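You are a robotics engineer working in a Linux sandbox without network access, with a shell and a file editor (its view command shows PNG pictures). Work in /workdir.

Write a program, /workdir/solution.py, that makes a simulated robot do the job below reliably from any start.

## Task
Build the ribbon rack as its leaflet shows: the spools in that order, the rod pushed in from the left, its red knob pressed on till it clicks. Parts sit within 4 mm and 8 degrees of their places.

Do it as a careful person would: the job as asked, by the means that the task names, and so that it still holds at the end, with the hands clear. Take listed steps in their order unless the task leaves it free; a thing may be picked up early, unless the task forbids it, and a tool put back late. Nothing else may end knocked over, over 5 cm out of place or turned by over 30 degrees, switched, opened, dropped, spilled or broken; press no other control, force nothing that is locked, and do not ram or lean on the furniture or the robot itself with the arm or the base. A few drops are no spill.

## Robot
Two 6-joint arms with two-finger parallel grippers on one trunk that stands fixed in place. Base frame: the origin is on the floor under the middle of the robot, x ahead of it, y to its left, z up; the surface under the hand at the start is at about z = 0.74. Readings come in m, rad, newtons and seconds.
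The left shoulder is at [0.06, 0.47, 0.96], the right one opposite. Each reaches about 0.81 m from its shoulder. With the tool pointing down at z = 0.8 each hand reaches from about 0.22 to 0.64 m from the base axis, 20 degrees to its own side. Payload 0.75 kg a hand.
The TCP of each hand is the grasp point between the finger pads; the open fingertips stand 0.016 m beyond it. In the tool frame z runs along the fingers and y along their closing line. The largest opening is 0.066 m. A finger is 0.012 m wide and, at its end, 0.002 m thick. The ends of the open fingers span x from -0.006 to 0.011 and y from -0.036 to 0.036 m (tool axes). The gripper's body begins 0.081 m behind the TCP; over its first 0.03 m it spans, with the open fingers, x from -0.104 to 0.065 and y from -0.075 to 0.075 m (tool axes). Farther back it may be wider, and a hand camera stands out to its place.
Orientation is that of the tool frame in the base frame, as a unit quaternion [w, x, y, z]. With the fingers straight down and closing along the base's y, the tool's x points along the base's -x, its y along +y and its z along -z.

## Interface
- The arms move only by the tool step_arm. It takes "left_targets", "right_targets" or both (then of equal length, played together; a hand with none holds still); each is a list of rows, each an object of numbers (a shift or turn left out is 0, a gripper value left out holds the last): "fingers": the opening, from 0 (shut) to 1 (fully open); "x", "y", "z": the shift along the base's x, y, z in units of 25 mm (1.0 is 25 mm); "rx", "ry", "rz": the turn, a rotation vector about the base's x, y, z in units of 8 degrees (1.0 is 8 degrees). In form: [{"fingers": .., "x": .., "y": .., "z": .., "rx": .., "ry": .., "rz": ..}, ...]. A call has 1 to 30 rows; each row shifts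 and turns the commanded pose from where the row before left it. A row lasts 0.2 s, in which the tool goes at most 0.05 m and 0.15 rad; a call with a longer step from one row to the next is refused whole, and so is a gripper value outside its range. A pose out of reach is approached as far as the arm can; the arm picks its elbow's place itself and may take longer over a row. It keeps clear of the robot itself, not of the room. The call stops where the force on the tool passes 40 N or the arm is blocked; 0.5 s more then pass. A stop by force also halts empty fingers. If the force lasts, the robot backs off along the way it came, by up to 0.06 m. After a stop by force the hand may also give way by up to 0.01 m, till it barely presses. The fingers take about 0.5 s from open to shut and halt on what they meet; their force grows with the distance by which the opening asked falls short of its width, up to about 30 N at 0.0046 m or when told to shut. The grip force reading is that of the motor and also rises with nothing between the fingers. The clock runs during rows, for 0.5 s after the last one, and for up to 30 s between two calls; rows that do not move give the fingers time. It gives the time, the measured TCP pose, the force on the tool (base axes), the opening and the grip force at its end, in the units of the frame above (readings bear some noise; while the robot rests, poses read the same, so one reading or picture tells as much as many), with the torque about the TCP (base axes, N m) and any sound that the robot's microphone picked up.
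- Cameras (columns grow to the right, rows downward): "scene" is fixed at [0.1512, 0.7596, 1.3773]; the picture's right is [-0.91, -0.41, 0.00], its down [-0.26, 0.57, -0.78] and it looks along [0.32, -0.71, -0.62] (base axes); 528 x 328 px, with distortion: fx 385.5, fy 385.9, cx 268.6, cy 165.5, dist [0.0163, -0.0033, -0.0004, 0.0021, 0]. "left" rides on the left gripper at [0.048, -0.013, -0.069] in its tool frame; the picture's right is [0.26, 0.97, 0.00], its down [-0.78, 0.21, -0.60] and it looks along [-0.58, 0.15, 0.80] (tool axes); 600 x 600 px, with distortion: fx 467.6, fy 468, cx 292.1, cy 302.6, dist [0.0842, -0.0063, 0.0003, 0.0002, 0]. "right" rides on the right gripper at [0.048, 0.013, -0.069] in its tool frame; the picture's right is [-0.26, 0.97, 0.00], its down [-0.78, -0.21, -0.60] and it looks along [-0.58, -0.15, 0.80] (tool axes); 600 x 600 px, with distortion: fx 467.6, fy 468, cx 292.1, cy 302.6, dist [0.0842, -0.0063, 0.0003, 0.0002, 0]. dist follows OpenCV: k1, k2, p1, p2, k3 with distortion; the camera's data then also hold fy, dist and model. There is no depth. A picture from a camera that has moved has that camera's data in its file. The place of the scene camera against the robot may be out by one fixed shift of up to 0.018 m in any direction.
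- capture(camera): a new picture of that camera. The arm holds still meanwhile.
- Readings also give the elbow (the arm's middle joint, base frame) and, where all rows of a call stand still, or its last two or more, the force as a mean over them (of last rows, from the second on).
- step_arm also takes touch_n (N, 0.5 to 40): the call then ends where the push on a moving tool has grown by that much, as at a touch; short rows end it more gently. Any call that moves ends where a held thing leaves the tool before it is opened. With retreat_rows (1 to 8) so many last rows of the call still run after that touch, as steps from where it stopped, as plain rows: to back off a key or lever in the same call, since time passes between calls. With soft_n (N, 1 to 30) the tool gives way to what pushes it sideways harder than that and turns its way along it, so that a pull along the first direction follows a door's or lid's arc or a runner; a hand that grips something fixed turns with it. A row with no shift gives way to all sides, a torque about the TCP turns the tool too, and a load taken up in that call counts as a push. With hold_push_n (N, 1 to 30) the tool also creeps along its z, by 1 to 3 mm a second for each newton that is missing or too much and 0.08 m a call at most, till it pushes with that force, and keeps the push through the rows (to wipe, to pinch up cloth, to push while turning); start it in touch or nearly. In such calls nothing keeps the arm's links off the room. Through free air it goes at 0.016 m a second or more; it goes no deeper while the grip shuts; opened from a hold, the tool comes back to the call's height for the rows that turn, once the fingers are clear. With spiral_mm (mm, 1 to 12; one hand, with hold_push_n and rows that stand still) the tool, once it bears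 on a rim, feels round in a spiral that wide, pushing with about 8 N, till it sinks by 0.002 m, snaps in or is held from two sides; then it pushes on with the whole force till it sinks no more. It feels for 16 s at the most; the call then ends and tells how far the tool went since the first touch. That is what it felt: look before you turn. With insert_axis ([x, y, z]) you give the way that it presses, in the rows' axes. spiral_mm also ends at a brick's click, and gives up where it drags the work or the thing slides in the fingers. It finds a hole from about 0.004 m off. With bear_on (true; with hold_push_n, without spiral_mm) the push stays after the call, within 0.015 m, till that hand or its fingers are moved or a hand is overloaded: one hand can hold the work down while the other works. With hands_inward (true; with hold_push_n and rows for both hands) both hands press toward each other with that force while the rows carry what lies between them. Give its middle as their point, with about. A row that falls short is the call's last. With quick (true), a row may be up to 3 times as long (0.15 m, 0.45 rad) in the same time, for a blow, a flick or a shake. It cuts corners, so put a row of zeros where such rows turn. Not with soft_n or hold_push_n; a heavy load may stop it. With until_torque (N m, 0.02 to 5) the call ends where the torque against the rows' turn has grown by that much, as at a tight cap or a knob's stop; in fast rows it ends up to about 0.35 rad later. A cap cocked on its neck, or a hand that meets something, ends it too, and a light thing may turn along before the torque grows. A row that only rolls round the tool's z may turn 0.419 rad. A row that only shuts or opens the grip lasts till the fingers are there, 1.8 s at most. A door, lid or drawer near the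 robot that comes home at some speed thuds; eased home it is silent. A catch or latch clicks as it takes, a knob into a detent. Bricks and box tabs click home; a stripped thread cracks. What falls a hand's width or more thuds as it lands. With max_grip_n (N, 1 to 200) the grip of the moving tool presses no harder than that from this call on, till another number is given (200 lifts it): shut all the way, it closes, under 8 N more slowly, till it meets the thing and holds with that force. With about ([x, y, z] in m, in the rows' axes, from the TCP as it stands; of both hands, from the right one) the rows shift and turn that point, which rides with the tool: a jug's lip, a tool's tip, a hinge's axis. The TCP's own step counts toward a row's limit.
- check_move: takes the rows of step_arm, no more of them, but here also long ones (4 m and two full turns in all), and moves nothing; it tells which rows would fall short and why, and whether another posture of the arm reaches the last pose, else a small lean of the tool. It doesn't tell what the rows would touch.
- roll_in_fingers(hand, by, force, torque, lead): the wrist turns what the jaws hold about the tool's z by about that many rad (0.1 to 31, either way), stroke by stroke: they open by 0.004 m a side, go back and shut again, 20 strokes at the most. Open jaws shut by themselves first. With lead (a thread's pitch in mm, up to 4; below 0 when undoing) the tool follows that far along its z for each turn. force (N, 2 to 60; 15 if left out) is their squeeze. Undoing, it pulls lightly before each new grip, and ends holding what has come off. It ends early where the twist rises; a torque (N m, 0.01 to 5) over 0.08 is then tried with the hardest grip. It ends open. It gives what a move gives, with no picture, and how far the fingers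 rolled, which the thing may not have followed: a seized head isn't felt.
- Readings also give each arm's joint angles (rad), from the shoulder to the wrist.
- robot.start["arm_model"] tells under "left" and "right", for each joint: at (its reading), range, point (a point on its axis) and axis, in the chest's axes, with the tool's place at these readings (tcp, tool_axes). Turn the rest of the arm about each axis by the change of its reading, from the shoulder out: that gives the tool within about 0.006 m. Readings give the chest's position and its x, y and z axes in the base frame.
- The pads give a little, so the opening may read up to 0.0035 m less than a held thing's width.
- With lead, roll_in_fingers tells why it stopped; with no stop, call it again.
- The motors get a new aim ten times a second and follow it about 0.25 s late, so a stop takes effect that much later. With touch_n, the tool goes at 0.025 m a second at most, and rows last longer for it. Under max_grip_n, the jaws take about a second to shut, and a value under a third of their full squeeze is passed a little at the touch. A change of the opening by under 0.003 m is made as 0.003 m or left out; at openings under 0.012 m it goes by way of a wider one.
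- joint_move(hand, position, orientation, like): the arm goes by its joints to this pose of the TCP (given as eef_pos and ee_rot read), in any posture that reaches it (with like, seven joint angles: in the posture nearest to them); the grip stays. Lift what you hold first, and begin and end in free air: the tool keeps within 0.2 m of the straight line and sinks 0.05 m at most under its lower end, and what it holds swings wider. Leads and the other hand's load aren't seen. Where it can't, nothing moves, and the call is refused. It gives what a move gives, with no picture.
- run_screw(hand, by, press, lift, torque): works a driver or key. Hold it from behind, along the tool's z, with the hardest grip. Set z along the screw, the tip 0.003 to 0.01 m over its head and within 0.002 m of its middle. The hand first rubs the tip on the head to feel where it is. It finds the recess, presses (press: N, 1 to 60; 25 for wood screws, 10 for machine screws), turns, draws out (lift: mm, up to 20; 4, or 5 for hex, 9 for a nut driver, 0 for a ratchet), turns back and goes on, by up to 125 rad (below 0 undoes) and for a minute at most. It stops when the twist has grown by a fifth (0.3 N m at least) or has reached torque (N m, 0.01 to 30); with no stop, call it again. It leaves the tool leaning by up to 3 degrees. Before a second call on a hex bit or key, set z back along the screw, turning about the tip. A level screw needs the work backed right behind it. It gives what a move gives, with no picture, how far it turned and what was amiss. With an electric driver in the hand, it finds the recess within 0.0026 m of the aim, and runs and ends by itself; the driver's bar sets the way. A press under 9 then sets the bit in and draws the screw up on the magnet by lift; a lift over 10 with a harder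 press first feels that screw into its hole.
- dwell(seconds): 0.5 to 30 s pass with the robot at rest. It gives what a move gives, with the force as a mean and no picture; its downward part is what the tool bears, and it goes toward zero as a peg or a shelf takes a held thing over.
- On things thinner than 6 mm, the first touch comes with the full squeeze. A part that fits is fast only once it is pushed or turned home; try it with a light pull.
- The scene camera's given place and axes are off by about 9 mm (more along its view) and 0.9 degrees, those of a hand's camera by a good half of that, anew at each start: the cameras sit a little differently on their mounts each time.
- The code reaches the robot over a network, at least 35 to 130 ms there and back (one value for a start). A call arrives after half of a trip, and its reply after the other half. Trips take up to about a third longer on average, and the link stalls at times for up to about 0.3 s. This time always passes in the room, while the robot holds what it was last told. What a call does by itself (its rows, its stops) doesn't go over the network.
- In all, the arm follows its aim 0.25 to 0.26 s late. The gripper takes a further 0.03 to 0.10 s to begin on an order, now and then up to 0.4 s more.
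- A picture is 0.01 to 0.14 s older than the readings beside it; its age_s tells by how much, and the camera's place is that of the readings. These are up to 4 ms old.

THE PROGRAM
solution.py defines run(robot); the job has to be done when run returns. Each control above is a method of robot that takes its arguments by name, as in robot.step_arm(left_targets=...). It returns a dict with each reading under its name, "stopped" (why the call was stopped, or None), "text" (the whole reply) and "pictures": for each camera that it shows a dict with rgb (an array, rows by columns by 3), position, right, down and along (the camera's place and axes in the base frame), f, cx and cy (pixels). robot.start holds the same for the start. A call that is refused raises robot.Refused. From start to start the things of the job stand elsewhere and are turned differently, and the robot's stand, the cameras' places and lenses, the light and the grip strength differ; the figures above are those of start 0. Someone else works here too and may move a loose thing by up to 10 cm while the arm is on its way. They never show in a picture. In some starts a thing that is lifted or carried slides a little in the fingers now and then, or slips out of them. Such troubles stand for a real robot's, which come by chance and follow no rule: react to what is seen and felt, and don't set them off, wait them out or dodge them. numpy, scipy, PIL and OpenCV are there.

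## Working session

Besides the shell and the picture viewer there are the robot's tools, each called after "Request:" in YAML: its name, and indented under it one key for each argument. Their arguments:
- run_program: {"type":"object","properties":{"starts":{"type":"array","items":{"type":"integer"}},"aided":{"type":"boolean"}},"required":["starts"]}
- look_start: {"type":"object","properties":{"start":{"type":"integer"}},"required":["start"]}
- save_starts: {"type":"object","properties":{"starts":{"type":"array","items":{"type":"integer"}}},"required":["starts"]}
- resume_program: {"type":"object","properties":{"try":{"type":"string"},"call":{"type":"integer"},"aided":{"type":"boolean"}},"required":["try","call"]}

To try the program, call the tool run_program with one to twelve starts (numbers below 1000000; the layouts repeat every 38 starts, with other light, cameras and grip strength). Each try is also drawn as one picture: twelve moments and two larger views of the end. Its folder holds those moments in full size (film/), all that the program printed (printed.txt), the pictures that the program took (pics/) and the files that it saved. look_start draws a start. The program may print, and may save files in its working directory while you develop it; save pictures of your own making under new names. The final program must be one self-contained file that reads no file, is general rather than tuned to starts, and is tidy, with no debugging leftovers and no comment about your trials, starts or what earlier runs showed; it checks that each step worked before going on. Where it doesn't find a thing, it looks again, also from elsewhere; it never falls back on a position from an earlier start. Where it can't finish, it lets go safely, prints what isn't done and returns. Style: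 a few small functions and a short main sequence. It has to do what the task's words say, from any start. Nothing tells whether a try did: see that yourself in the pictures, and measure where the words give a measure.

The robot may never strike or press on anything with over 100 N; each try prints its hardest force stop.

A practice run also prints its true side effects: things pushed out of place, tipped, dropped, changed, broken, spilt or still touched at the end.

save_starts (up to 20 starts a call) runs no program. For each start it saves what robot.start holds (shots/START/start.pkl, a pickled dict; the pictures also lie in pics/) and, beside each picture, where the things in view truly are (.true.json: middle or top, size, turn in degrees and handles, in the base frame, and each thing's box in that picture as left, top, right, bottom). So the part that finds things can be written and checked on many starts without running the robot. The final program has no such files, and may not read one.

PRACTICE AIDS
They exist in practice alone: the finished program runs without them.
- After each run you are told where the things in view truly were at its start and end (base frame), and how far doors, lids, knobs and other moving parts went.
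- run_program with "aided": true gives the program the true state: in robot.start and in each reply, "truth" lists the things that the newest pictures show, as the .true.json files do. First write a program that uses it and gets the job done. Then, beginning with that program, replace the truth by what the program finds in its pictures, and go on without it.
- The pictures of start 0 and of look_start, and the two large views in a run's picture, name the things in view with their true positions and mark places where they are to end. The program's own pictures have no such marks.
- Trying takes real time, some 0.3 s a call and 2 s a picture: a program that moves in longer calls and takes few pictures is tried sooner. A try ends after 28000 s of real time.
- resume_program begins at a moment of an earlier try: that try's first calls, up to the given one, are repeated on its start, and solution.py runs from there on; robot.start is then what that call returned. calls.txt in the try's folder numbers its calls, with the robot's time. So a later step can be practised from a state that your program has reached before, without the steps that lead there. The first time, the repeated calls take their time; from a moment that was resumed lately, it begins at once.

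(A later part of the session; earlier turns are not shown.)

Request:
run_program:
  starts: [4]
  aided: true

```text
start 4: the program ran to its end; ended at 523 s after 310 calls; force stops 0; side effects: none; picture: runs/012_start4/film.png
truly, at the start (base frame, m): end plate middle [0.36, -0.213, 0.779], turned -92.0 degrees; end plate middle [0.358, -0.261, 0.779], turned -92.0 degrees; measuring bar middle [0.313, -0.019, 0.749], turned -114.0 degrees; ribbon spool middle [0.493, -0.257, 0.771], turned -170.0 degrees; ribbon spool middle [0.48, -0.186, 0.771], turned -170.0 degrees; ribbon spool middle [0.499, -0.292, 0.771], turned -170.0 degrees; ribbon spool middle [0.487, -0.221, 0.771], turned -170.0 degrees; ribbon rod middle [0.281, 0.213, 0.748], turned 76.0 degrees; rod knob middle [0.401, 0.202, 0.751], turned 170.0 degrees; slotted holder middle [0.378, -0.237, 0.75], turned -92.0 degrees; card reel holder middle [0.49, -0.239, 0.751], turned -80.0 degrees; ribbon rack base middle [0.443, -0.005, 0.762], turned -90.0 degrees; spool pin middle [0.335, 0.39, 0.781], turned 0.0 degrees
truly, at the end (base frame, m): end plate middle [0.437, 0.08, 0.779], turned -90.0 degrees; end plate middle [0.437, -0.09, 0.779], turned -90.0 degrees; measuring bar middle [0.403, -0.005, 0.776], turned -90.0 degrees; ribbon spool middle [0.455, 0.049, 0.791], turned -180.0 degrees; ribbon spool middle [0.455, 0.012, 0.791], turned 0.0 degrees; ribbon spool middle [0.455, -0.022, 0.791], turned 0.0 degrees; ribbon spool middle [0.455, -0.059, 0.791], turned 0.0 degrees; ribbon rod middle [0.281, 0.213, 0.748], turned 76.0 degrees; ribbon rack base middle [0.443, -0.005, 0.762], turned -90.0 degrees; spool pin middle [0.335, 0.43, 0.781], turned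 0.0 degrees; spool pin middle [0.335, 0.39, 0.781], turned 0.0 degrees; card reel holder middle [0.488, -0.241, 0.751], turned -79.0 degrees; slotted holder middle [0.378, -0.238, 0.75], turned -92.0 degrees; pin holder middle [0.335, 0.43, 0.751], turned -90.0 degrees; cone holder middle [0.445, 0.385, 0.76], turned 0.0 degrees; ribbon rack leaflet middle [0.718, 0.044, 0.873], turned -102.0 degrees
missing []
left end plate [-0.  -0.3 -0.3 -0.1  0.4 -0.2]
right end plate [ 0.1  0.2 -0.   0.3  0.2  0. ]
measuring bar [ 1.  -0.4 -0.6 -0.4 -1.9 -0.1]
pink spool [-0.   0.3 -0.1  0.3  0.   0.1]
yellow spool [ 0.1 -0.8 -0.2 -0.3  0.  -0.2]
teal spool [ 0.2  0.7 -0.3 -0.   0.  -0.1]
purple spool [-0.  -0.2 -0.   0.2  0.  -0. ]
calls 311 clock 523.1 real 837 cpu 69
```

```bash
cd /workdir; grep -nE "==|leg|settle|gripped|down|NO" runs/012_start4/log.txt | cut -c1-150 | head -110
```

```text
15:   ov3 #5 r measuring bar    NO m 0.41 d 0.42 sh 0.75 step [ 0.3 -0.8  0.3 -0.1  0.   0.1] at [342.2  40.6 749. ] yaw -113.6 ERR [29.2 59.6 -0. ] (
40:   ov7 #14 l measuring bar    NO m 0.51 d 0.96 sh 0.39 step [ 0.5 -0.1  0.  -0.  -0.1 -0. ] at [316.  -20.2 749. ] yaw -113.3 ERR [ 3.  -1.2  0. ] 
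53:   ov9 #19 r measuring bar    NO m 0.31 d 0.96 sh 0.28 step [ 0.3 -0.2  0.5  0.1 -0.1 -0.1] at [317.1 -19.8 748.8] yaw -113.4 ERR [ 4.1 -0.8 -0.2] 
59:   leg left end plate right 3.0 True
60:   == grasp #19 t=71 right left end plate w 0.056 tcp [ 383. -212.  811.] yaw 88 tilt 10 lean -0
65:   settle 4 calls, left over [ 0.5 -0.4 -0.1  0.1 -0.2  0.1]
66:   settle 4 calls, left over [-0.6  1.  -0.7 -0.2 -0.1 -0.1]
67:   gripped 0.0551
68:   == put #33 t=92 right left end plate tcp [281.  21. 808.] yaw 45 tilt 10 lean 0
71:   settle 4 calls, left over [-0.3 -0.8  0.8  0.1  0.4  0.2]
74:   settle 4 calls, left over [-0.6 -0.2 -0.1 -0.3 -0.2  0.2]
75:   down [-2.6  1.3  0.9  0.4  0.5  0.4]
78:   leg left end plate left 0.0 False
79:   == grasp #50 t=116 left left end plate w 0.01 tcp [280.  22. 813.] yaw -45 tilt 10 lean -0
84:   settle 4 calls, left over [ 0.5 -0.4 -1.7 -0.1  0.3 -0.4]
85:   settle 2 calls, left over [-0.2 -0.1  0.4  0.   0.1 -0.2]
86:   gripped 0.0094
87:   == put #63 t=140 left left end plate tcp [459.  79. 816.] yaw -0 tilt 10 lean -0
90:   settle 4 calls, left over [ 0.4 -1.6  0.   0.5 -0.1  0.1]
93:   settle 1 calls, left over [ 0.2  0.3 -0.6 -0.1  0.1  0.2]
94:   down [-0.2 -0.8  1.5 -0.4 -0.1  0.1]
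104:   leg right end plate right 0.0 False
105:   == grasp #80 t=169 right right end plate w 0.01 tcp [ 381. -263.  816.] yaw -2 tilt 10 lean 0
108:   settle 4 calls, left over [-0.8 -0.5 -0.8  0.2 -0.   0.2]
109:   settle 4 calls, left over [ 2.  -1.3  0.7  0.   0.4  0.1]
110:   gripped 0.0092
111:   == put #94 t=188 right right end plate tcp [459. -91. 816.] yaw -0 tilt 10 lean -0
114:   settle 4 calls, left over [-0.5  1.  -0.5 -0.2  0.2 -0.1]
117:   settle 4 calls, left over [ 0.8  0.9  0.3 -0.3  0.1  0.1]
118:   down [ 0.8  1.5 -0.3  0.2 -0.2  0.1]
149:   leg measuring bar right 0.0 False
150:   == grasp #121 t=243 right measuring bar w 0.01 tcp [317. -19. 764.] yaw 66 tilt 15 lean 0
153:   ov32 #125 r base             NO m 1.00 d 1.00 sh 0.09 step [-0.2  0.1 -0.3  0.  -0.   0. ] at [446.6  -6.4 761.6] yaw 89.9 ERR [ 3.6 -1.4 -0.4]
155:   settle 4 calls, left over [ 0.1 -0.5  0.6  0.2 -0.1 -0. ]
156:   settle 4 calls, left over [-0.8  0.2 -0.8  0.2 -0.2 -0.3]
157:   gripped 0.0088
158:   == put #135 t=264 right measuring bar tcp [406.  -5. 791.] yaw 90 tilt 15 lean 0
160:   ov33 #137 r measuring bar    NO m 0.52 d 1.00 sh 0.36 step [ 0.2 -0.1 -1.7  0.7  0.7 -0. ] at [405.9  -3.7 843.8] yaw -89.7 ERR [ 4.9 -1.7  1.8
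161:   settle 4 calls, left over [-1.5 -1.1 -2.6 -0.2 -0.3  0.1]
163:   ov34 #142 r measuring bar    NO m 0.54 d 0.88 sh 0.36 step [ 0.2 -0.1 -2.1  0.4  0.4  0.1] at [405.5  -7.  792. ] yaw -90.0 ERR [ 3.5 -2.   2. 
164:   settle 4 calls, left over [-0.   0.5  0.9 -0.1  0.1  0.1]
165:   down [-0.7 -2.1  6.4 -0.6  0.2  0.1]
173:   leg pink spool right 3.0 True
174:   == grasp #154 t=291 right pink spool w 0.051000000000000004 tcp [ 495. -256.  783.] yaw 100 tilt 10 lean 0
179:   settle 4 calls, left over [ 0.4 -1.2 -2.1  0.2 -0.1 -0.2]
180:   settle 4 calls, left over [-0.4 -0.4  0.3  0.2 -0.4  0.2]
181:   gripped 0.0524
182:   == put #168 t=314 right pink spool tcp [282.  20. 779.] yaw -0 tilt 10 lean -0
188:   settle 4 calls, left over [-0.3  0.9  0.2 -0.   0.  -0. ]
191:   ov40 #175 r measuring bar    NO m 0.51 d 0.99 sh 0.65 step [ 0.1  0.2  0.2 -0.1 -0.5 -0.1] at [406.9  -7.7 775.4] yaw 89.8 ERR [ 3.9 -2.7 -0.6]
193:   settle 3 calls, left over [ 0.2 -0.   0.1 -0.  -0.1 -0.1]
194:   down [ 0.4 -1.7  1.6 -0.4 -0.  -0.2]
197:   leg pink spool left 0.0 False
198:   == grasp #184 t=337 left pink spool w 0.02 tcp [284.  21. 796.] yaw -90 tilt 10 lean -0
201:   ov43 #189 l base             NO m 1.00 d 0.72 sh 0.05 step [-0.2  0.  -0.2  0.  -0.  -0. ] at [446.   -6.8 761.5] yaw 89.9 ERR [ 3.  -1.8 -0.5]
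203:   settle 2 calls, left over [ 0.4  0.1  0.1  0.1 -0.  -0. ]
204:   settle 4 calls, left over [-1.3  0.2 -1.2 -0.2 -0.3 -0. ]
205:   gripped 0.0194
206:   == put #197 t=361 left pink spool tcp [458.  47. 820.] yaw -0 tilt 10 lean -0
210:   settle 1 calls, left over [ 0.1 -0.4  0.4  0.   0.2 -0. ]
214:   settle 4 calls, left over [-1.9 -0.2 -0.6  0.1 -0.4 -0.2]
215:   down [-0.6  0.7  0.8  0.3  0.1  0.1]
221:   ov47 #214 r measuring bar    NO m 0.49 d 0.86 sh 0.23 step [-0.1  0.2  0.  -0.   0.1 -0. ] at [406.6  -7.6 775.2] yaw 89.8 ERR [ 3.6 -2.6 -0.8]
225:   leg yellow spool right 2.6 False
226:   == grasp #214 t=392 right yellow spool w 0.02 tcp [ 482. -188.  800.] yaw 10 tilt 10 lean -0
227:   ov48 #216 r base             NO m 0.55 d 1.00 sh 0.07 step [-0.1  0.2  0.   0.  -0.   0. ] at [445.8  -6.8 761.5] yaw 89.9 ERR [ 2.8 -1.8 -0.5]
229:   ov49 #218 r base             NO m 0.43 d 1.00 sh 0.06 step [-0.1  0.5  0.3  0.  -0.   0. ] at [445.8  -6.8 761.5] yaw 89.9 ERR [ 2.8 -1.8 -0.5]
231:   settle 4 calls, left over [-1.2 -0.8 -1.7  0.1 -0.1 -0.1]
232:   settle 4 calls, left over [ 0.4  1.  -1.4 -0.3  0.1 -0. ]
233:   gripped 0.0196
234:   == put #228 t=410 right yellow spool tcp [448.  11. 818.] yaw -0 tilt 30 lean -0
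236:   ov50 #230 r left end plate   NO m 1.00 d 0.96 sh 0.09 step [-0.3  0.2  0.2  0.  -0.   0.1] at [439.6  78.  778.3] yaw 90.0 ERR [ 2.6 -2.  -0.7]
237:   ov50 #230 r right end plate  NO m 1.00 d 1.00 sh 0.07 step [-0.2 -0.1 -0.  -0.   0.  -0.1] at [439.5 -91.7 778.4] yaw 90.0 ERR [ 2.5 -1.7 -0.6]
240:   settle 4 calls, left over [-1.5  0.8 -1.1 -0.  -0.2  0.1]
242:   ov51 #235 r right end plate  NO m 1.00 d 1.00 sh 0.06 step [-0.2 -0.1  0.  -0.   0.  -0.1] at [439.5 -91.7 778.4] yaw 90.0 ERR [ 2.5 -1.7 -0.6]
245:   settle 4 calls, left over [-1.   1.5 -1.1 -0.5  0.1  0.3]
246:   down [-2.7 -1.1  1.4 -0.4  0.3 -0.1]
252:   leg teal spool right 2.1 False
253:   == grasp #247 t=437 right teal spool w 0.02 tcp [ 501. -295.  800.] yaw 10 tilt 10 lean -0
256:   settle 2 calls, left over [ 0.5  0.2 -0.1  0.  -0.   0.1]
257:   settle 4 calls, left over [-1.2  0.4 -0.7  0.1 -0.1  0.2]
258:   gripped 0.0196
259:   == put #259 t=453 right teal spool tcp [455. -25. 820.] yaw -0 tilt 15 lean -0
265:   settle 4 calls, left over [ 1.6 -1.6  4.6  0.4  0.3  0.1]
271:   settle 4 calls, left over [-0.3 -1.3  2.8  0.2 -0.3  0.2]
272:   down [ 1.6  1.   1.3  0.3 -0.4  0. ]
276:   ov59 #278 r base             NO m 1.00 d 1.00 sh 0.06 step [-0.7 -0.6 -1.  -0.1  0.1  0. ] at [445.9  -6.7 761.5] yaw 89.9 ERR [ 2.9 -1.7 -0.5]
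278:   leg purple spool right 0.7 False
279:   == grasp #278 t=479 right purple spool w 0.02 tcp [ 488. -225.  800.] yaw 10 tilt 10 lean 0
282:   settle 4 calls, left over [-0.3 -1.1 -0.9  0.2  0.1 -0.3]
283:   settle 4 calls, left over [-1.1  0.1 -0.8 -0.3 -0.1 -0.1]
284:   gripped 0.0196
285:   == put #292 t=497 right purple spool tcp [451. -61. 819.] yaw 180 tilt -5 lean 0
288:   ov62 #295 r measuring bar    NO m 0.40 d 1.00 sh 0.23 step [-0.2 -0.2  0.1 -0.   0.4  0. ] at [406.6  -7.4 775.2] yaw 89.9 ERR [ 3.6 -2.4 -0.8]
293:   settle 4 calls, left over [-0.9  1.9  1.6 -0.4 -0.3 -0.2]
296:   ov63 #300 r measuring bar    NO m 0.56 d 0.88 sh 0.07 step [-0.2 -0.1  0.3 -0.  -0.  -0. ] at [406.6  -7.3 775.2] yaw 89.9 ERR [ 3.6 -2.3 -0.8]
300:   settle 4 calls, left over [ 0.6 -0.2 -0.2  0.   0.5 -0.2]
301:   down [-2.7  0.2  1.1 -0.3  0.3 -0.2]
```

View /workdir/runs/012_start4/film.png

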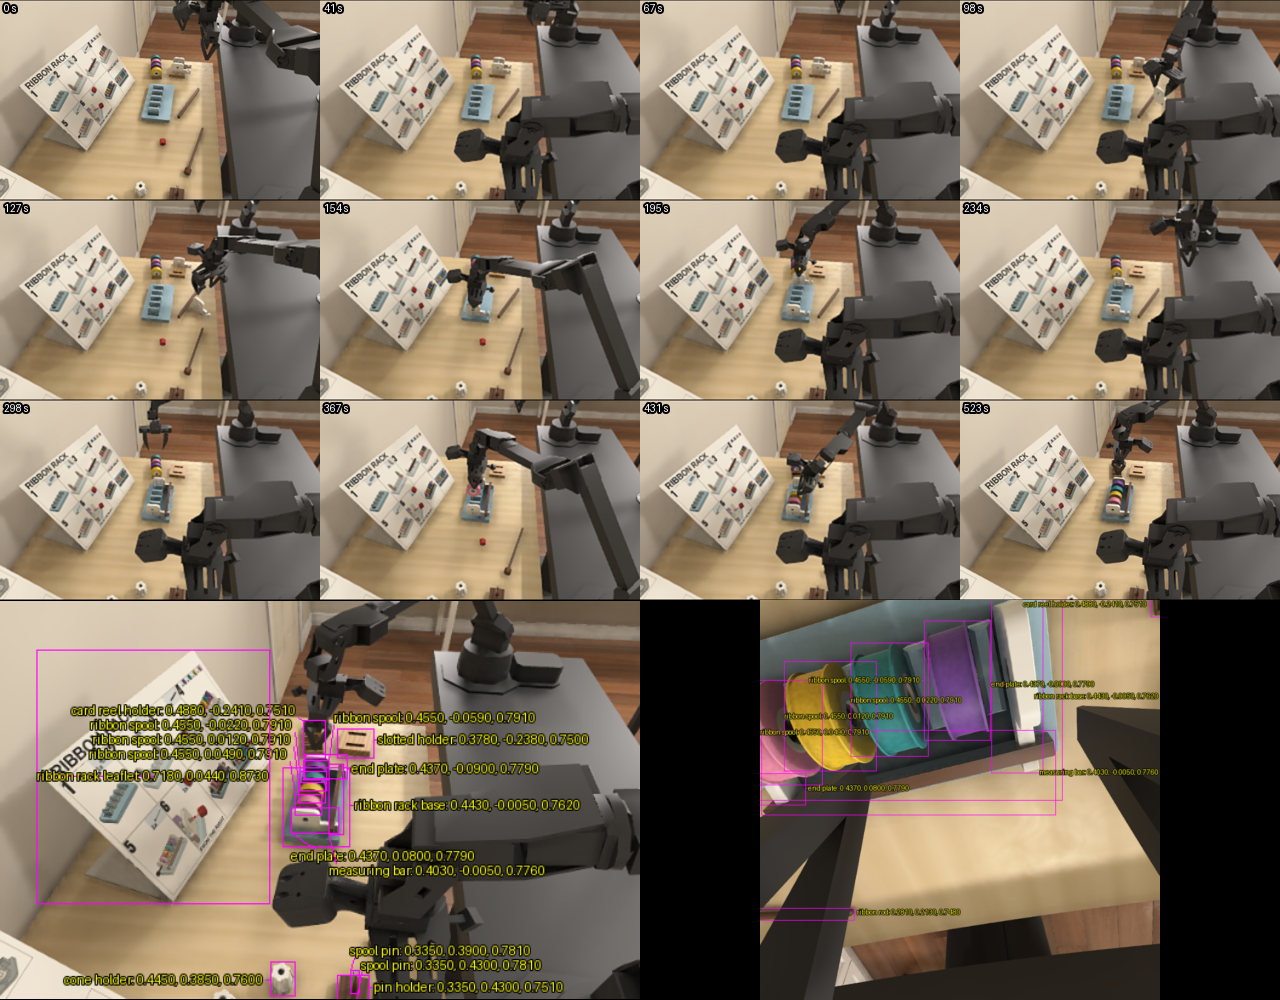

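```bash
cd /workdir; ls; ls src tmp runs; wc -l src/*; cat mk.sh; cat src/a_geometry.py src/b_kinds.py
```

```text
__pycache__
mk.sh
pics
runs
shots
solution.py
src
start0
tmp
runs:
002_start1
004_start1
005_start1
006_start8
007_start8
008_start12
008_start3
009_start8
010_start8
011_start12
011_start3
011_start7
011_start8
012_start4

src:
a_geometry.py
b_kinds.py
c_vision.py
d_belief.py
e_arm.py
f_bench.py
g_plan.py
h_act.py

tmp:
_sol.py
a.png
armfit.py
b.png
base_cal.pkl
basefit.py
basefit2.py
chk.py
cl.py
cls.py
col.py
dev.py
ed.py
f1.py
fingfit.py
fr.py
k2.py
kin.py
knob.png
lib.py
main_a.py
main_survey.py
mont.py
ov.py
plate.png
platefit.py
replay.py
rod.png
rp
shapes.py
show.py
spool.png
t1.py
t2.py
tab.py
vis.py
xlib.py
xlib2.py
  200 src/a_geometry.py
   89 src/b_kinds.py
  185 src/c_vision.py
   67 src/d_belief.py
  180 src/e_arm.py
  222 src/f_bench.py
   96 src/g_plan.py
   86 src/h_act.py
 1125 total
#!/bin/bash
# usage: mk.sh [extra main]  -> dev build
cd /workdir; cat src/*.py $1 tmp/dev.py > solution.py; python3 -m py_compile solution.py && wc -l solution.py
"""Builds the ribbon rack: end plates, measuring bar, spools, rod and knob.

The hand cameras find each part by its colour and outline. One Kalman filter holds the parts' poses
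together with the errors of the arms' joints and camera mounts, so every picture also calibrates the
arm that took it. A part that no single hand can both fetch and fit is set down between the arms and
taken again. Lengths are in metres, but shapes and shifts are written in millimetres.
"""
from contextlib import suppress

import cv2
import numpy as np
from numpy.linalg import inv, norm
from scipy.linalg import block_diag
from scipy.spatial import ConvexHull
from scipy.spatial.transform import Rotation

MM = 0.001
DEG = np.pi / 180
TABLE = 0.74


class Trouble(Exception):
    """A step did not work out."""


# ---------------------------------------------------------------- poses

def pose(position, rotation=np.eye(3)):
    T = np.zeros(np.broadcast_shapes(np.shape(position)[:-1], np.shape(rotation)[:-2]) + (4, 4))
    T[..., :3, :3], T[..., :3, 3], T[..., 3, 3] = rotation, position, 1
    return T


def shift(x=0, y=0, z=0):
    return pose(np.array([x, y, z]) * MM)


def spin(axis, angle):
    i = 'xyz'.index(axis)
    j, k = (i + 1) % 3, (i + 2) % 3
    R = np.zeros(np.shape(angle) + (3, 3))
    R[..., i, i] = 1
    R[..., j, j] = R[..., k, k] = np.cos(angle)
    R[..., k, j], R[..., j, k] = np.sin(angle), -np.sin(angle)
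    return R


def turn(axis, degrees):
    return pose(np.zeros(3), spin(axis, np.asarray(degrees) * DEG))


def twist(step):
    return pose(step[..., :3], Rotation.from_rotvec(step[..., 3:]).as_matrix())


def between(A, B):
    """The shift and rotation vector that lead from A to B, in A's axes."""
    T = inv(A) @ B
    return np.r_[T[:3, 3], Rotation.from_matrix(T[:3, :3]).as_rotvec()]


def adjoint(T):
    R = T[:3, :3]
    return np.block([[R, np.cross(T[:3, 3], R.T).T], [np.zeros((3, 3)), R]])


def carry(T, points):
    return points @ np.swapaxes(T[..., :3, :3], -1, -2) + T[..., None, :3, 3]


def unit(v):
    return v / (norm(v, axis=-1, keepdims=True) + 1e-12)


def dot(a, b):
    return np.sum(a * b, -1)


def doubt(T, frame, mm, degrees):
    """Covariance of pose T, from standard deviations along and about the axes of a frame."""
    A = adjoint(inv(T) @ frame) * np.r_[np.multiply(mm, [MM] * 3), np.multiply(degrees, [DEG] * 3)]
    return A @ A.T


# ---------------------------------------------------------------- shapes

class Shape:
    """Convex solids and printed loops, with sample points along all their edges."""

    def __init__(self, solids, loops=(), gap=2.0):
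        self.solids = [np.array(corners, float) * MM for corners in solids]
        self.corners = np.concatenate(self.solids)
        self.planes, edges = [], []
        for corners in self.solids:
            hull = ConvexHull(corners)
            normals = hull.equations[:, :3]
            self.planes.append(np.unique(hull.equations.round(6), axis=0))
            edges += [(*corners[np.delete(hull.simplices[face], k)], normals[face], normals[other])
                      for (face, k), other in np.ndenumerate(hull.neighbors)
                      if other > face and normals[face] @ normals[other] < 0.9999]
        for loop, normal in loops:
            loop = np.array(loop, float) * MM
            edges += [(a, b, normal, normal) for a, b in zip(loop, np.roll(loop, 1, 0))]
        samples = []
        for a, b, one, two in edges:
            count = max(1, round(norm(b - a) / (gap * MM)))
            samples += [(a + (b - a) * (i + 0.5) / count, unit(b - a), one, two) for i in range(count)]
        points, along, one, two = np.swapaxes(samples, 0, 1)
        bend = dot(one, two)[:, None]
        printed = bend[:, 0] > 0.99999
        seam = (self.holds(points + 2e-4 * (one - unit(two - bend * one)))
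                | self.holds(points + 2e-4 * (two - unit(one - bend * two))))
        self.points, self.along, self.one, self.two, self.sharp = (
            x[printed | ~seam] for x in (points, along, one, two, printed | (bend[:, 0] < 0.8)))

    def holds(self, points, grow=0):
        return np.any([(points @ p[:, :3].T + p[:, 3]).max(1) < grow for p in self.planes], 0)

    def hides(self, eye, points, grow=-1e-4):
        hidden = np.zeros(len(points), bool)
        for planes in self.planes:
            a, b = (x @ planes[:, :3].T + planes[:, 3] - grow for x in (eye, points))
            cut = a / np.where(a == b, 1e-12, a - b)
            hidden |= np.where(b < a, cut, 0).max(1, initial=0) < np.where(b >= a, cut, 1).min(1, initial=1)
        return hidden

    def seen_from(self, eye):
        """Indices of the samples on visible edges, and which of them lie on an outline."""
        ray = unit(eye - self.points)
        a, b = dot(ray, self.one), dot(ray, self.two)
        index = np.flatnonzero((a * b < 0) | (self.sharp & (a > 0.05) & (b > 0.05)))
        index = index[~self.hides(eye, self.points[index])]
        return index, (a * b < 0)[index]


def prism(profile, axis, low, high):
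    return [np.insert(np.array(p, float), 'xyz'.index(axis), h) for h in (low, high) for p in profile]


def box(xs, ys, zs):
    return [(x, y, z) for x in xs for y in ys for z in zs]


def arc(centre, radius, first, last, count):
    angles = np.linspace(first, last, count) * DEG
    return list(np.c_[np.cos(angles), np.sin(angles)] * radius + centre)


def lathe(profile, sides, centre=(0, 0)):
    """A solid about the y axis, from (y, radius) pairs; it has a flat at the bottom."""
    half = 180 / sides
    return [(x, y, z) for y, radius in profile
            for x, z in arc(centre, radius / np.cos(half * DEG), half - 90, 270 - half, sides)]


def circle(y, radius):
    return lathe([(y, radius)], 20), (0, np.sign(y), 0)


def base_shape():
    rim = [p for k, corner in enumerate([(50, 100), (-50, 100), (-50, -100), (50, -100)])
           for p in arc(corner, 8, 90 * k, 90 * k + 90, 5)]
    solids = [prism(rim, 'z', 2, 20)] + [lathe([(-72, 4), (72, 4)], 16, (x, 25)) for x in (-4, 28)]
    for y in range(-72, 73, 36):
        a, b = max(y - 7.4, -77), min(y + 7.4, 77)
        solids.append(box((-11, 35), (a, b), (20, 39)) + box((-9, 33), (a + 3, b - 3), [44]))
    slots = [([(x, side * y, 20) for x, y in [(-10.6, 78.5), (33.4, 78.5), (33.4, 91.2), (-10.6, 91.2)]], (0, 0, 1))
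             for side in (-1, 1)]
    return Shape(solids, slots, gap=3)


def plate_shape():
    body = [(28, -31), (-28, -31)] + arc((16.5, 11.4), 11.5, 0, 90, 6) + arc((-16.5, 11.4), 11.5, 90, 180, 6)
    tab = [(-21, -31), (21, -31), (21, -45), (19, -47), (-19, -47), (-21, -45)]
    arm = [box((a, b), (-5, 5), (-31, top)) for a, b, top in [(-46.7, -28, -9.5), (-58.3, -46.7, -19.3),
                                                              (-65, -58.3, -9.5)]]
    return Shape([prism(p, 'y', -5, 5) for p in (body, tab)] + arm, [circle(y, 6.5) for y in (-5, 5)])


def bar_shape():
    feet = [box((-5, 5), ys, (-9, -5)) for ys in [(-100, -91), (-79, 79), (91, 100)]]
    return Shape([box((-5, 5), (-100, 100), (-5, 9))] + feet)


def spool_shape():
    flanges = [lathe([(s * 10, 26.5), (s * 9, 26.5)], 48) for s in (-1, 1)]
    return Shape(flanges + [lathe([(-9, 25.5), (9, 25.5)], 48)], [circle(y, 13) for y in (-10, 10)], gap=3)


def octagon(half):
    return lathe([(-half, 9), (2 - half, 11), (half - 2, 11), (half, 9)], 8)


def finger_shape(opening, top=-70):
    """The two tapered fingers in the tool's frame, from their tips back to z = top."""
    k = (16 - top) / 50
    finger = np.array(box((-0.5, 9.8), (0, 1.3), [16])
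                      + box((-0.5 - 17 * k, 9.8 + 10 * k), (4.7 * k, 1.3 + 21.9 * k), [top]))
    return Shape([(finger + (0, opening / MM / 2 + 0.1, 0)) * (1, side, 1) for side in (-1, 1)])


# ---------------------------------------------------------------- the kit

PAD = shift(4.6, 0, 12)    # where the fingers bear on a part, in the tool's frame


def grips(closing, width, centre=(0, 0, 0), back=0, angles=range(0, 360, 5), lean=0, sides=(0, 180), final=True):
    """Tool poses in a part's frame that close along one of its axes.

    Angle 0 comes from above. Only a final grip may be used to fit the part into the rack.
    """
    frame = shift(*centre) @ turn('y', lean) @ {'x': turn('z', -90), 'y': np.eye(4), 'z': turn('x', 90)}[closing]
    return [(frame @ turn('z', side) @ turn('y', 180 - angle) @ shift(z=-back) @ inv(PAD), width * MM, final)
            for side in sides for angle in angles]


def leaning_grips(width, centres):
    """For long parts that lie so near the robot that an upright hand would not fit."""
    return [grip for centre in centres for lean in (-24, -12, 0, 12, 24)
            for grip in grips('x', width, centre, angles=(0, 10), lean=lean, final=False)]


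class Kind:
    """What is known of a sort of part. Its axes are those of the rack: x ahead, y left, z up.

    rests: how it can lie on the table, the upright way first
    keeps: for each axis, whether it must point as in the rack (1), may be reversed (2) or is free (0)
    entry: from where it slides into its place, in mm
    tilt: the tool's best tilt for it, in degrees
    """

    def __init__(self, shape, rests, keeps=(1, 1, 1), holds=(), entry=(0, 0, 0), tilt=0, nest=None):
        self.shape, self.rests, self.keeps, self.tilt, self.nest = shape, rests, keeps, tilt, nest
        self.entry = np.array(entry) * MM
        if holds:
            self.grips, self.widths, self.final = map(np.array, zip(*holds))
            change = self.grips[None] @ inv(self.grips)[:, None]
            alike = (self.misturn(change) < 0.01) & (norm(change[..., :3, 3], axis=-1) < 1e-4)
            self.unlike = np.where(alike, 0, np.inf)

    def misturn(self, T):
        """How far T turns the part, leaving out what its symmetry allows."""
        cosines = [(1 + 0 * T[..., i, i], T[..., i, i], abs(T[..., i, i]))[keep] for i, keep in enumerate(self.keeps)]
        return np.arccos(np.clip(np.min(cosines, 0), -1, 1))


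def lying(height, axis='x', degrees=0):
    return shift(z=TABLE / MM + height) @ turn(axis, degrees)


TILTS = range(-25, 51, 5)
BASE = Kind(base_shape(), [lying(0)])
PLATE = Kind(plate_shape(), [lying(47), lying(5, 'x', 90), lying(5, 'x', -90)],
             holds=grips('y', 10, back=13) + grips('x', 56, (0, 0, 4), back=4, final=False),
             entry=(0, 0, 20), tilt=10, nest=Shape([box((-40, 40), (-23, 23), (-51, -31))]))
BAR = Kind(bar_shape(), [lying(9), lying(5, 'y', 90), lying(5, 'y', -90)], (0, 2, 1),
           grips('x', 10, (0, 0, 2), angles=TILTS) + leaning_grips(10, [(0, y, 3) for y in (-55, 0, 55)]),
           entry=(0, 0, 18), tilt=15)
SPOOL = Kind(spool_shape(), [lying(26.5), lying(10, 'x', 90)], (0, 2, 0),
             grips('y', 20, back=17) + grips('x', 51, final=False),
             entry=(0, 0, 24), tilt=10, nest=Shape([box((-25, 25), (-19, 19), (-31, -9))]))
ROD = Kind(Shape([octagon(9), lathe([(-9, 3.8), (-198.5, 3.8), (-201, 1.8)], 12)]), [lying(11, 'x', 2)], (0, 1, 0),
           grips('x', 22, angles=range(15, 46, 5), sides=[0]) + leaning_grips(22, [(0, 0, 2)])
           + leaning_grips(7.6, [(0, y, 1.5) for y in (-60, -110)]),
           entry=(0, 200, 0), tilt=25)
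KNOB = Kind(Shape([octagon(10)], gap=1), [lying(11), lying(10, 'x', 90), lying(10, 'x', -90)], (0, 1, 0),
            grips('x', 22, angles=range(15, 51, 5), sides=[180]) + leaning_grips(22, [(0, 0, 2)])
            + grips('x', 22, final=False),
            entry=(0, -20, 0), tilt=25)

# The leaflet's steps: name, kind, colour and place in the base's frame.
STEPS = [('left end plate', PLATE, 'white', shift(12, 85, 51)),
         ('right end plate', PLATE, 'white', shift(12, -85, 51)),
         ('measuring bar', BAR, 'brown', shift(-40.5, 0, 36.7)),
         ('pink spool', SPOOL, 'pink', shift(12, 54, 51)),
         ('yellow spool', SPOOL, 'yellow', shift(12, 18, 51)),
         ('teal spool', SPOOL, 'teal', shift(12, -18, 51)),
         ('purple spool', SPOOL, 'purple', shift(12, -54, 51)),
         ('rod', ROD, 'brown', shift(12, 99, 51)),
         ('knob', KNOB, 'red', shift(12, -100, 51))]

# Mean and spread of log(red / green), log(green / blue) and log brightness, relative to the table top.
COLOURS = {'table': (0, 0, -0.1, 0.04, 0.05, 0.35), 'wood': (0.11, 0.11, -0.3, 0.04, 0.07, 0.3),
           'brown': (0.17, 0.02, -0.7, 0.07, 0.1, 0.25), 'white': (-0.09, -0.18, 0, 0.04, 0.06, 0.4),
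           'black': (-0.08, -0.2, -1.1, 0.08, 0.08, 0.25), 'blue': (-0.28, -0.3, -0.15, 0.07, 0.07, 0.4),
           'teal': (-0.8, -0.23, -0.5, 0.2, 0.08, 0.4), 'purple': (0.2, -0.72, -0.5, 0.1, 0.16, 0.4),
           'pink': (0.34, -0.36, -0.15, 0.1, 0.09, 0.35), 'yellow': (0.07, 0.75, -0.3, 0.07, 0.25, 0.4),
           'red': (0.78, -0.17, -0.65, 0.18, 0.1, 0.35)}
```

```bash
cd /workdir; cat src/c_vision.py src/d_belief.py
```

```text
# ---------------------------------------------------------------- pictures

CELL = 0.0025
GRID = np.dstack(np.meshgrid(np.arange(0.15, 0.72, CELL), np.arange(-0.55, 0.65, CELL), indexing='ij'))


def sample(image, pixels):
    values = cv2.remap(np.float32(image), np.float32(pixels).reshape(len(pixels), -1, 2), None, cv2.INTER_LINEAR)
    return values.reshape(pixels.shape[:-1] + image.shape[2:])


def classify(rgb, log):
    """The index in COLOURS of each pixel; the table top serves as the reference for light and colour cast."""
    tint = np.dstack([log[..., 0] - log[..., 1], log[..., 1] - log[..., 2], log.mean(2)])
    usual = np.array([0.16, 0.33, 5.0])
    table = (abs(tint - usual) < (0.09, 0.11, 0.6)).all(2) & (rgb[..., 0] < 250)
    tint -= np.median(np.r_[tint[table], [usual] * 1000], 0)
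    clipped = (rgb > 250) & (True, True, False)
    costs = []
    for colour in np.float32(list(COLOURS.values())):
        off = (tint - colour[:3]) / colour[3:]
        off[clipped & (off < 0)] = 0
        costs.append(np.einsum('ijk,ijk->ij', off, off) + 2 * np.log(colour[3:].prod()))
    return np.argmin(costs, 0)


class View:
    """A hand camera's picture, undistorted and with its pixels sorted by colour."""

    def __init__(self, picture):
        self.focus = np.array([picture['f'], picture.get('fy', picture['f'])])
        self.centre = np.array([picture['cx'], picture['cy']])
        lens = np.r_[np.c_[np.diag(self.focus), self.centre], [(0, 0, 1)]], np.array(picture.get('dist', [0.0] * 5))
        self.rgb = cv2.undistort(picture['rgb'], *lens)
        filled = cv2.undistort(np.ones(self.rgb.shape[:2], np.float32), *lens)
        self.valid = cv2.erode(filled, np.ones((7, 7)), borderValue=0) > 0.99
        self.log = np.log(cv2.GaussianBlur(np.float32(self.rgb), (0, 0), 0.8) + 12)
        self.classes = classify(self.rgb, self.log)

    def pixels(self, points):
        return points[..., :2] / np.maximum(points[..., 2:], 1e-3) * self.focus + self.centre

    def rays(self, pixels):
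        return np.c_[(pixels - self.centre) / self.focus, np.ones(len(pixels))]

    def shows(self, colour):
        return self.valid & (self.classes == list(COLOURS).index(colour))

    def mask(self, colour):
        """1 where the colour shows, -1 where another does, 0 on the fingers and outside the picture."""
        return np.float32(self.shows(colour)) * 2 - (self.valid & ~self.shows('black') | self.shows(colour))

    def from_above(self, image, camera, z):
        """An image of this view, laid on the GRID at height z."""
        return sample(image, self.pixels(carry(inv(camera), np.insert(GRID, 2, z, 2))))


def paint(image, outlines, value=1):
    for points in outlines:
        cv2.fillConvexPoly(image, cv2.convexHull(np.int32(np.clip(points, -9000, 9000) * 16)), value, shift=4)
    return image


class Edges:
    """The visible edge samples of a shape whose pose in the camera's frame is T."""

    def __init__(self, view, shape, T, screens):
        eye = inv(T)[:3, 3]
        index, outline = shape.seen_from(eye)
        points = carry(T, shape.points[index])
        keep = (points[:, 2] > 0.02) & (sample(view.valid, view.pixels(points)) > 0.99)
        for screen, S in screens:
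            keep[keep] = ~screen.hides(inv(S)[:3, 3], carry(inv(S), points[keep]), grow=1.2 * MM)
        self.view, self.share, self.count = view, keep.mean(), keep.sum()
        index, points, self.outline = index[keep], points[keep], outline[keep]
        self.pixels = view.pixels(points)
        self.along, outward = (view.pixels(points + 1e-4 * way[index] @ T[:3, :3].T) - self.pixels
                               for way in (shape.along, shape.one + shape.two))
        self.along = unit(self.along)
        self.across = self.along[:, ::-1] * (1, -1)
        self.across[dot(self.across, outward) < 0] *= -1
        self.rim = self.outline & ~shape.hides(eye, carry(inv(T), view.rays(self.pixels + 3 * self.across)))
        self.zoom = np.maximum(1, 0.14 / points[:, 2])
        scaled = self.across * view.focus / points[:, 2:]
        pull = np.c_[scaled, -dot(scaled, points[:, :2]) / points[:, 2]] @ T[:3, :3]
        self.slopes = np.c_[pull, np.cross(shape.points[index], pull), self.outline]

    def profile(self, image, steps, aside=0):
        return sample(image, (self.pixels + aside * self.along)[:, None] + steps[..., None] * self.across[:, None])

    def by_colour(self, mask, reach):
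        """Offsets in pixels to the nearest border of the mask, and their weights."""
        steps = np.linspace(-3, 3, 49)
        width = min(6, max(2, round(40 / reach)))
        sums = np.pad(self.profile(mask, steps * reach), [(0, 0), (width + 1, width)], 'edge').cumsum(1) / width
        inside = sums[:, width:-width - 1] - sums[:, :-2 * width - 1]
        outside = sums[:, 2 * width + 1:] - sums[:, width + 1:-width]
        border = np.minimum(inside, -outside)
        best = ((border + 0.3 * (inside - outside)) * np.exp(-steps ** 2 / 8)).argmax(1)
        return steps[best] * reach, np.clip(border[np.arange(self.count), best] * 1.5 - 0.2, 0, 1) * self.rim

    def by_contrast(self, reach):
        """Offsets in pixels to the nearest clear step in brightness or hue, and their weights."""
        grid = np.linspace(-3, 3, 25)
        steps = grid * reach * self.zoom[:, None]
        step = sum(side * self.profile(self.view.log, steps + side, aside)
                   for side in (-1, 1) for aside in (-1.5, 0, 1.5)) / 3
        strength = np.sqrt(dot(step, step) + 24 * step.var(-1))
        before, here, after = strength[:, :-2], strength[:, 1:-1], strength[:, 2:]
        peaks = (here > before) & (here >= after)
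        best = (peaks * np.minimum(here, 0.6 * here ** 0.5) * np.exp(-grid[1:-1] ** 2 / 4.5)).argmax(1)
        before, here, after, peak, offset = (x[np.arange(self.count), best]
                                             for x in (before, here, after, peaks, steps[:, 1:]))
        offset += np.clip((after - before) / np.maximum(2 * here - before - after, 1e-6), -1, 1) * reach * self.zoom / 8
        return offset, np.clip((here - 0.06) / 0.2, 0, 1) * peak


class Fit:
    """A shape's pose in a view, refined from a guess with a given covariance.

    match tells how much of the visible outline the picture bears out, detail how much of all visible edges,
    apart how much of the outline stands against another colour, and share how much of the shape is in view.
    """

    def __init__(self, view, shape, colour, guess, spread, screens=()):
        self.pose, self.match, self.detail, self.apart, self.share = guess, 0, 0, 0, 0
        mask, prior = view.mask(colour), inv(block_diag(spread, 0.6 ** 2))
        start = None
        for reach in (30, 30, 22, 15, 15, 10, 7, 5, 3, 2, 1.5, 1, 1):
            if start is not None and reach > start:
                continue
            edges = Edges(view, shape, self.pose, screens)
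            if edges.rim.sum() < 12:
                return
            if start is None:
                start = max(3, 2 * np.sqrt(dot(edges.slopes[:, :6] @ spread, edges.slopes[:, :6]).mean()))
                if reach > start:
                    continue
            offsets, weights = edges.by_colour(mask, reach) if reach > 3 else edges.by_contrast(reach)
            scale = reach * (1 if reach > 3 else edges.zoom)
            gone, step = np.r_[between(guess, self.pose), 0], np.zeros(7)
            for slack in (1.5, 0.6, 0.6, 0.6):
                weight = weights / (1 + ((offsets - edges.slopes @ step) / (slack * scale)) ** 2) / (2 * scale) ** 2
                covariance = inv(edges.slopes.T * weight @ edges.slopes + prior)
                step = covariance @ (edges.slopes.T * weight @ offsets - prior @ gone)
            self.pose = self.pose @ twist(step[:6])
        on_edge = (abs(offsets - edges.slopes @ step) < 1.3 * scale) & (weights > 0.1)
        coloured = edges.profile(mask, np.array([-4.0, -3.0])).max(1) > 0
        self.match, self.detail, self.share = (on_edge & coloured)[edges.rim].mean(), on_edge.mean(), edges.share
        self.apart = (edges.profile(mask, np.array([4.0]))[edges.rim] <= 0).mean()
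        self.spread = covariance[:6, :6]


def candidates(view, camera, kind, colour, rest):
    """Poses on the table at which a part's silhouette fills a patch of its colour, the best first."""
    eye, level = camera[:3, 3], rest[2, 3]
    half, tile = int(1.2 * norm(kind.shape.corners, axis=1).max() / CELL) + 12, 40
    above = view.from_above(view.mask(colour), camera, level)
    on_table = cv2.blur(view.from_above(view.shows('table'), camera, level), (40, 40)) > 0.1
    on_table[GRID[..., 0] > 0.635] = False
    padded, found = np.pad(above, half), []
    for corner in np.mgrid[:above.shape[0]:tile, :above.shape[1]:tile].reshape(2, -1).T:
        cells = np.s_[corner[0]:corner[0] + tile, corner[1]:corner[1] + tile]
        if (on_table[cells] & (above[cells] > 0)).sum() < 12:
            continue
        centre = GRID[0, 0] + (corner + tile / 2) * CELL
        for yaw in range(0, 360, 4 if half > 55 else 15):
            T = pose(np.r_[centre, 0]) @ turn('z', yaw) @ rest
            rays = [carry(T, solid) - eye for solid in kind.shape.solids]
            shadows = [((p * (level - eye[2]) / p[:, 2:] + eye)[:, :2] - centre)[:, ::-1] / CELL + half for p in rays]
            inside = paint(np.zeros((2 * half + 1,) * 2, np.float32), shadows)
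            ring = cv2.dilate(inside, np.ones((7, 7))) - inside
            patch = padded[corner[0]:, corner[1]:][:tile + 2 * half, :tile + 2 * half]
            scores = cv2.matchTemplate(patch, inside / inside.sum() - ring / max(1, ring.sum()), cv2.TM_CCORR)
            scores *= on_table[cells]
            T[:2, 3] = GRID[cells].reshape(-1, 2)[scores.argmax()]
            if scores.max() > 0.8:
                found.append((scores.max(), T))
    distinct = []
    for _, T in sorted(found, key=lambda item: -item[0]):
        if all(norm((T - other)[:3, 3]) > 0.03 or kind.misturn(inv(T) @ other) > 40 * DEG for other in distinct):
            distinct.append(T)
    return distinct[:8]


# ---------------------------------------------------------------- what is believed

class Belief:
    """An error-state Kalman filter over frames, each with six unknowns."""

    def __init__(self, count):
        self.frames, self.spread = [], np.zeros((6 * count, 6 * count))

    def enrol(self, frame):
        self.frames.append(frame)
        return slice(6 * len(self.frames) - 6, 6 * len(self.frames))

    def update(self, slopes, prior, step, posterior):
        """Takes in that a pose with these slopes and this prior was found a step away."""
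        gain = self.spread @ slopes.T @ inv(prior)
        self.spread -= gain @ (prior - posterior) @ gain.T
        self.spread = (self.spread + self.spread.T) / 2
        for frame in self.frames:
            frame.correct(gain[frame.block] @ step)


class Frame:
    """An uncertain pose that rides on a parent frame, or lies in the room if it has none."""

    def __init__(self, belief, parent=None, local=None):
        self.belief, self.block, self.parent, self.local = belief, belief.enrol(self), parent, local

    def correct(self, step):
        if self.local is not None:
            self.local = self.local @ twist(step)

    @property
    def pose(self):
        return self.parent.pose @ self.local if self.parent else self.local

    def slopes(self):
        """How the pose changes, in its own axes, with the filter's unknowns."""
        own = np.eye(len(self.belief.spread))[self.block]
        return own + adjoint(inv(self.local)) @ self.parent.slopes() if self.parent else own

    def seen_by(self, other):
        if other is None:
            return self.pose, self.slopes()
        T = inv(other.pose) @ self.pose
        return T, self.slopes() - adjoint(inv(T)) @ other.slopes()

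    def loosen(self, spread):
        self.belief.spread[self.block, self.block] += spread

    def reset(self, parent, local, spread):
        self.parent, self.local = parent, local
        self.belief.spread[self.block] = self.belief.spread[:, self.block] = 0
        self.loosen(spread)

    def attach(self, parent):
        change = np.eye(len(self.belief.spread))
        self.local, change[self.block] = self.seen_by(parent)
        self.parent, self.belief.spread = parent, change @ self.belief.spread @ change.T

    def tie(self, other, T, spread):
        """Takes in that this frame lies at T in another one, to within a covariance."""
        now, slopes = self.seen_by(other)
        prior = slopes @ self.belief.spread @ slopes.T + 1e-12 * np.eye(6)
        gain = prior @ inv(prior + spread)
        self.belief.update(slopes, prior, gain @ between(now, T), prior - gain @ prior)
```

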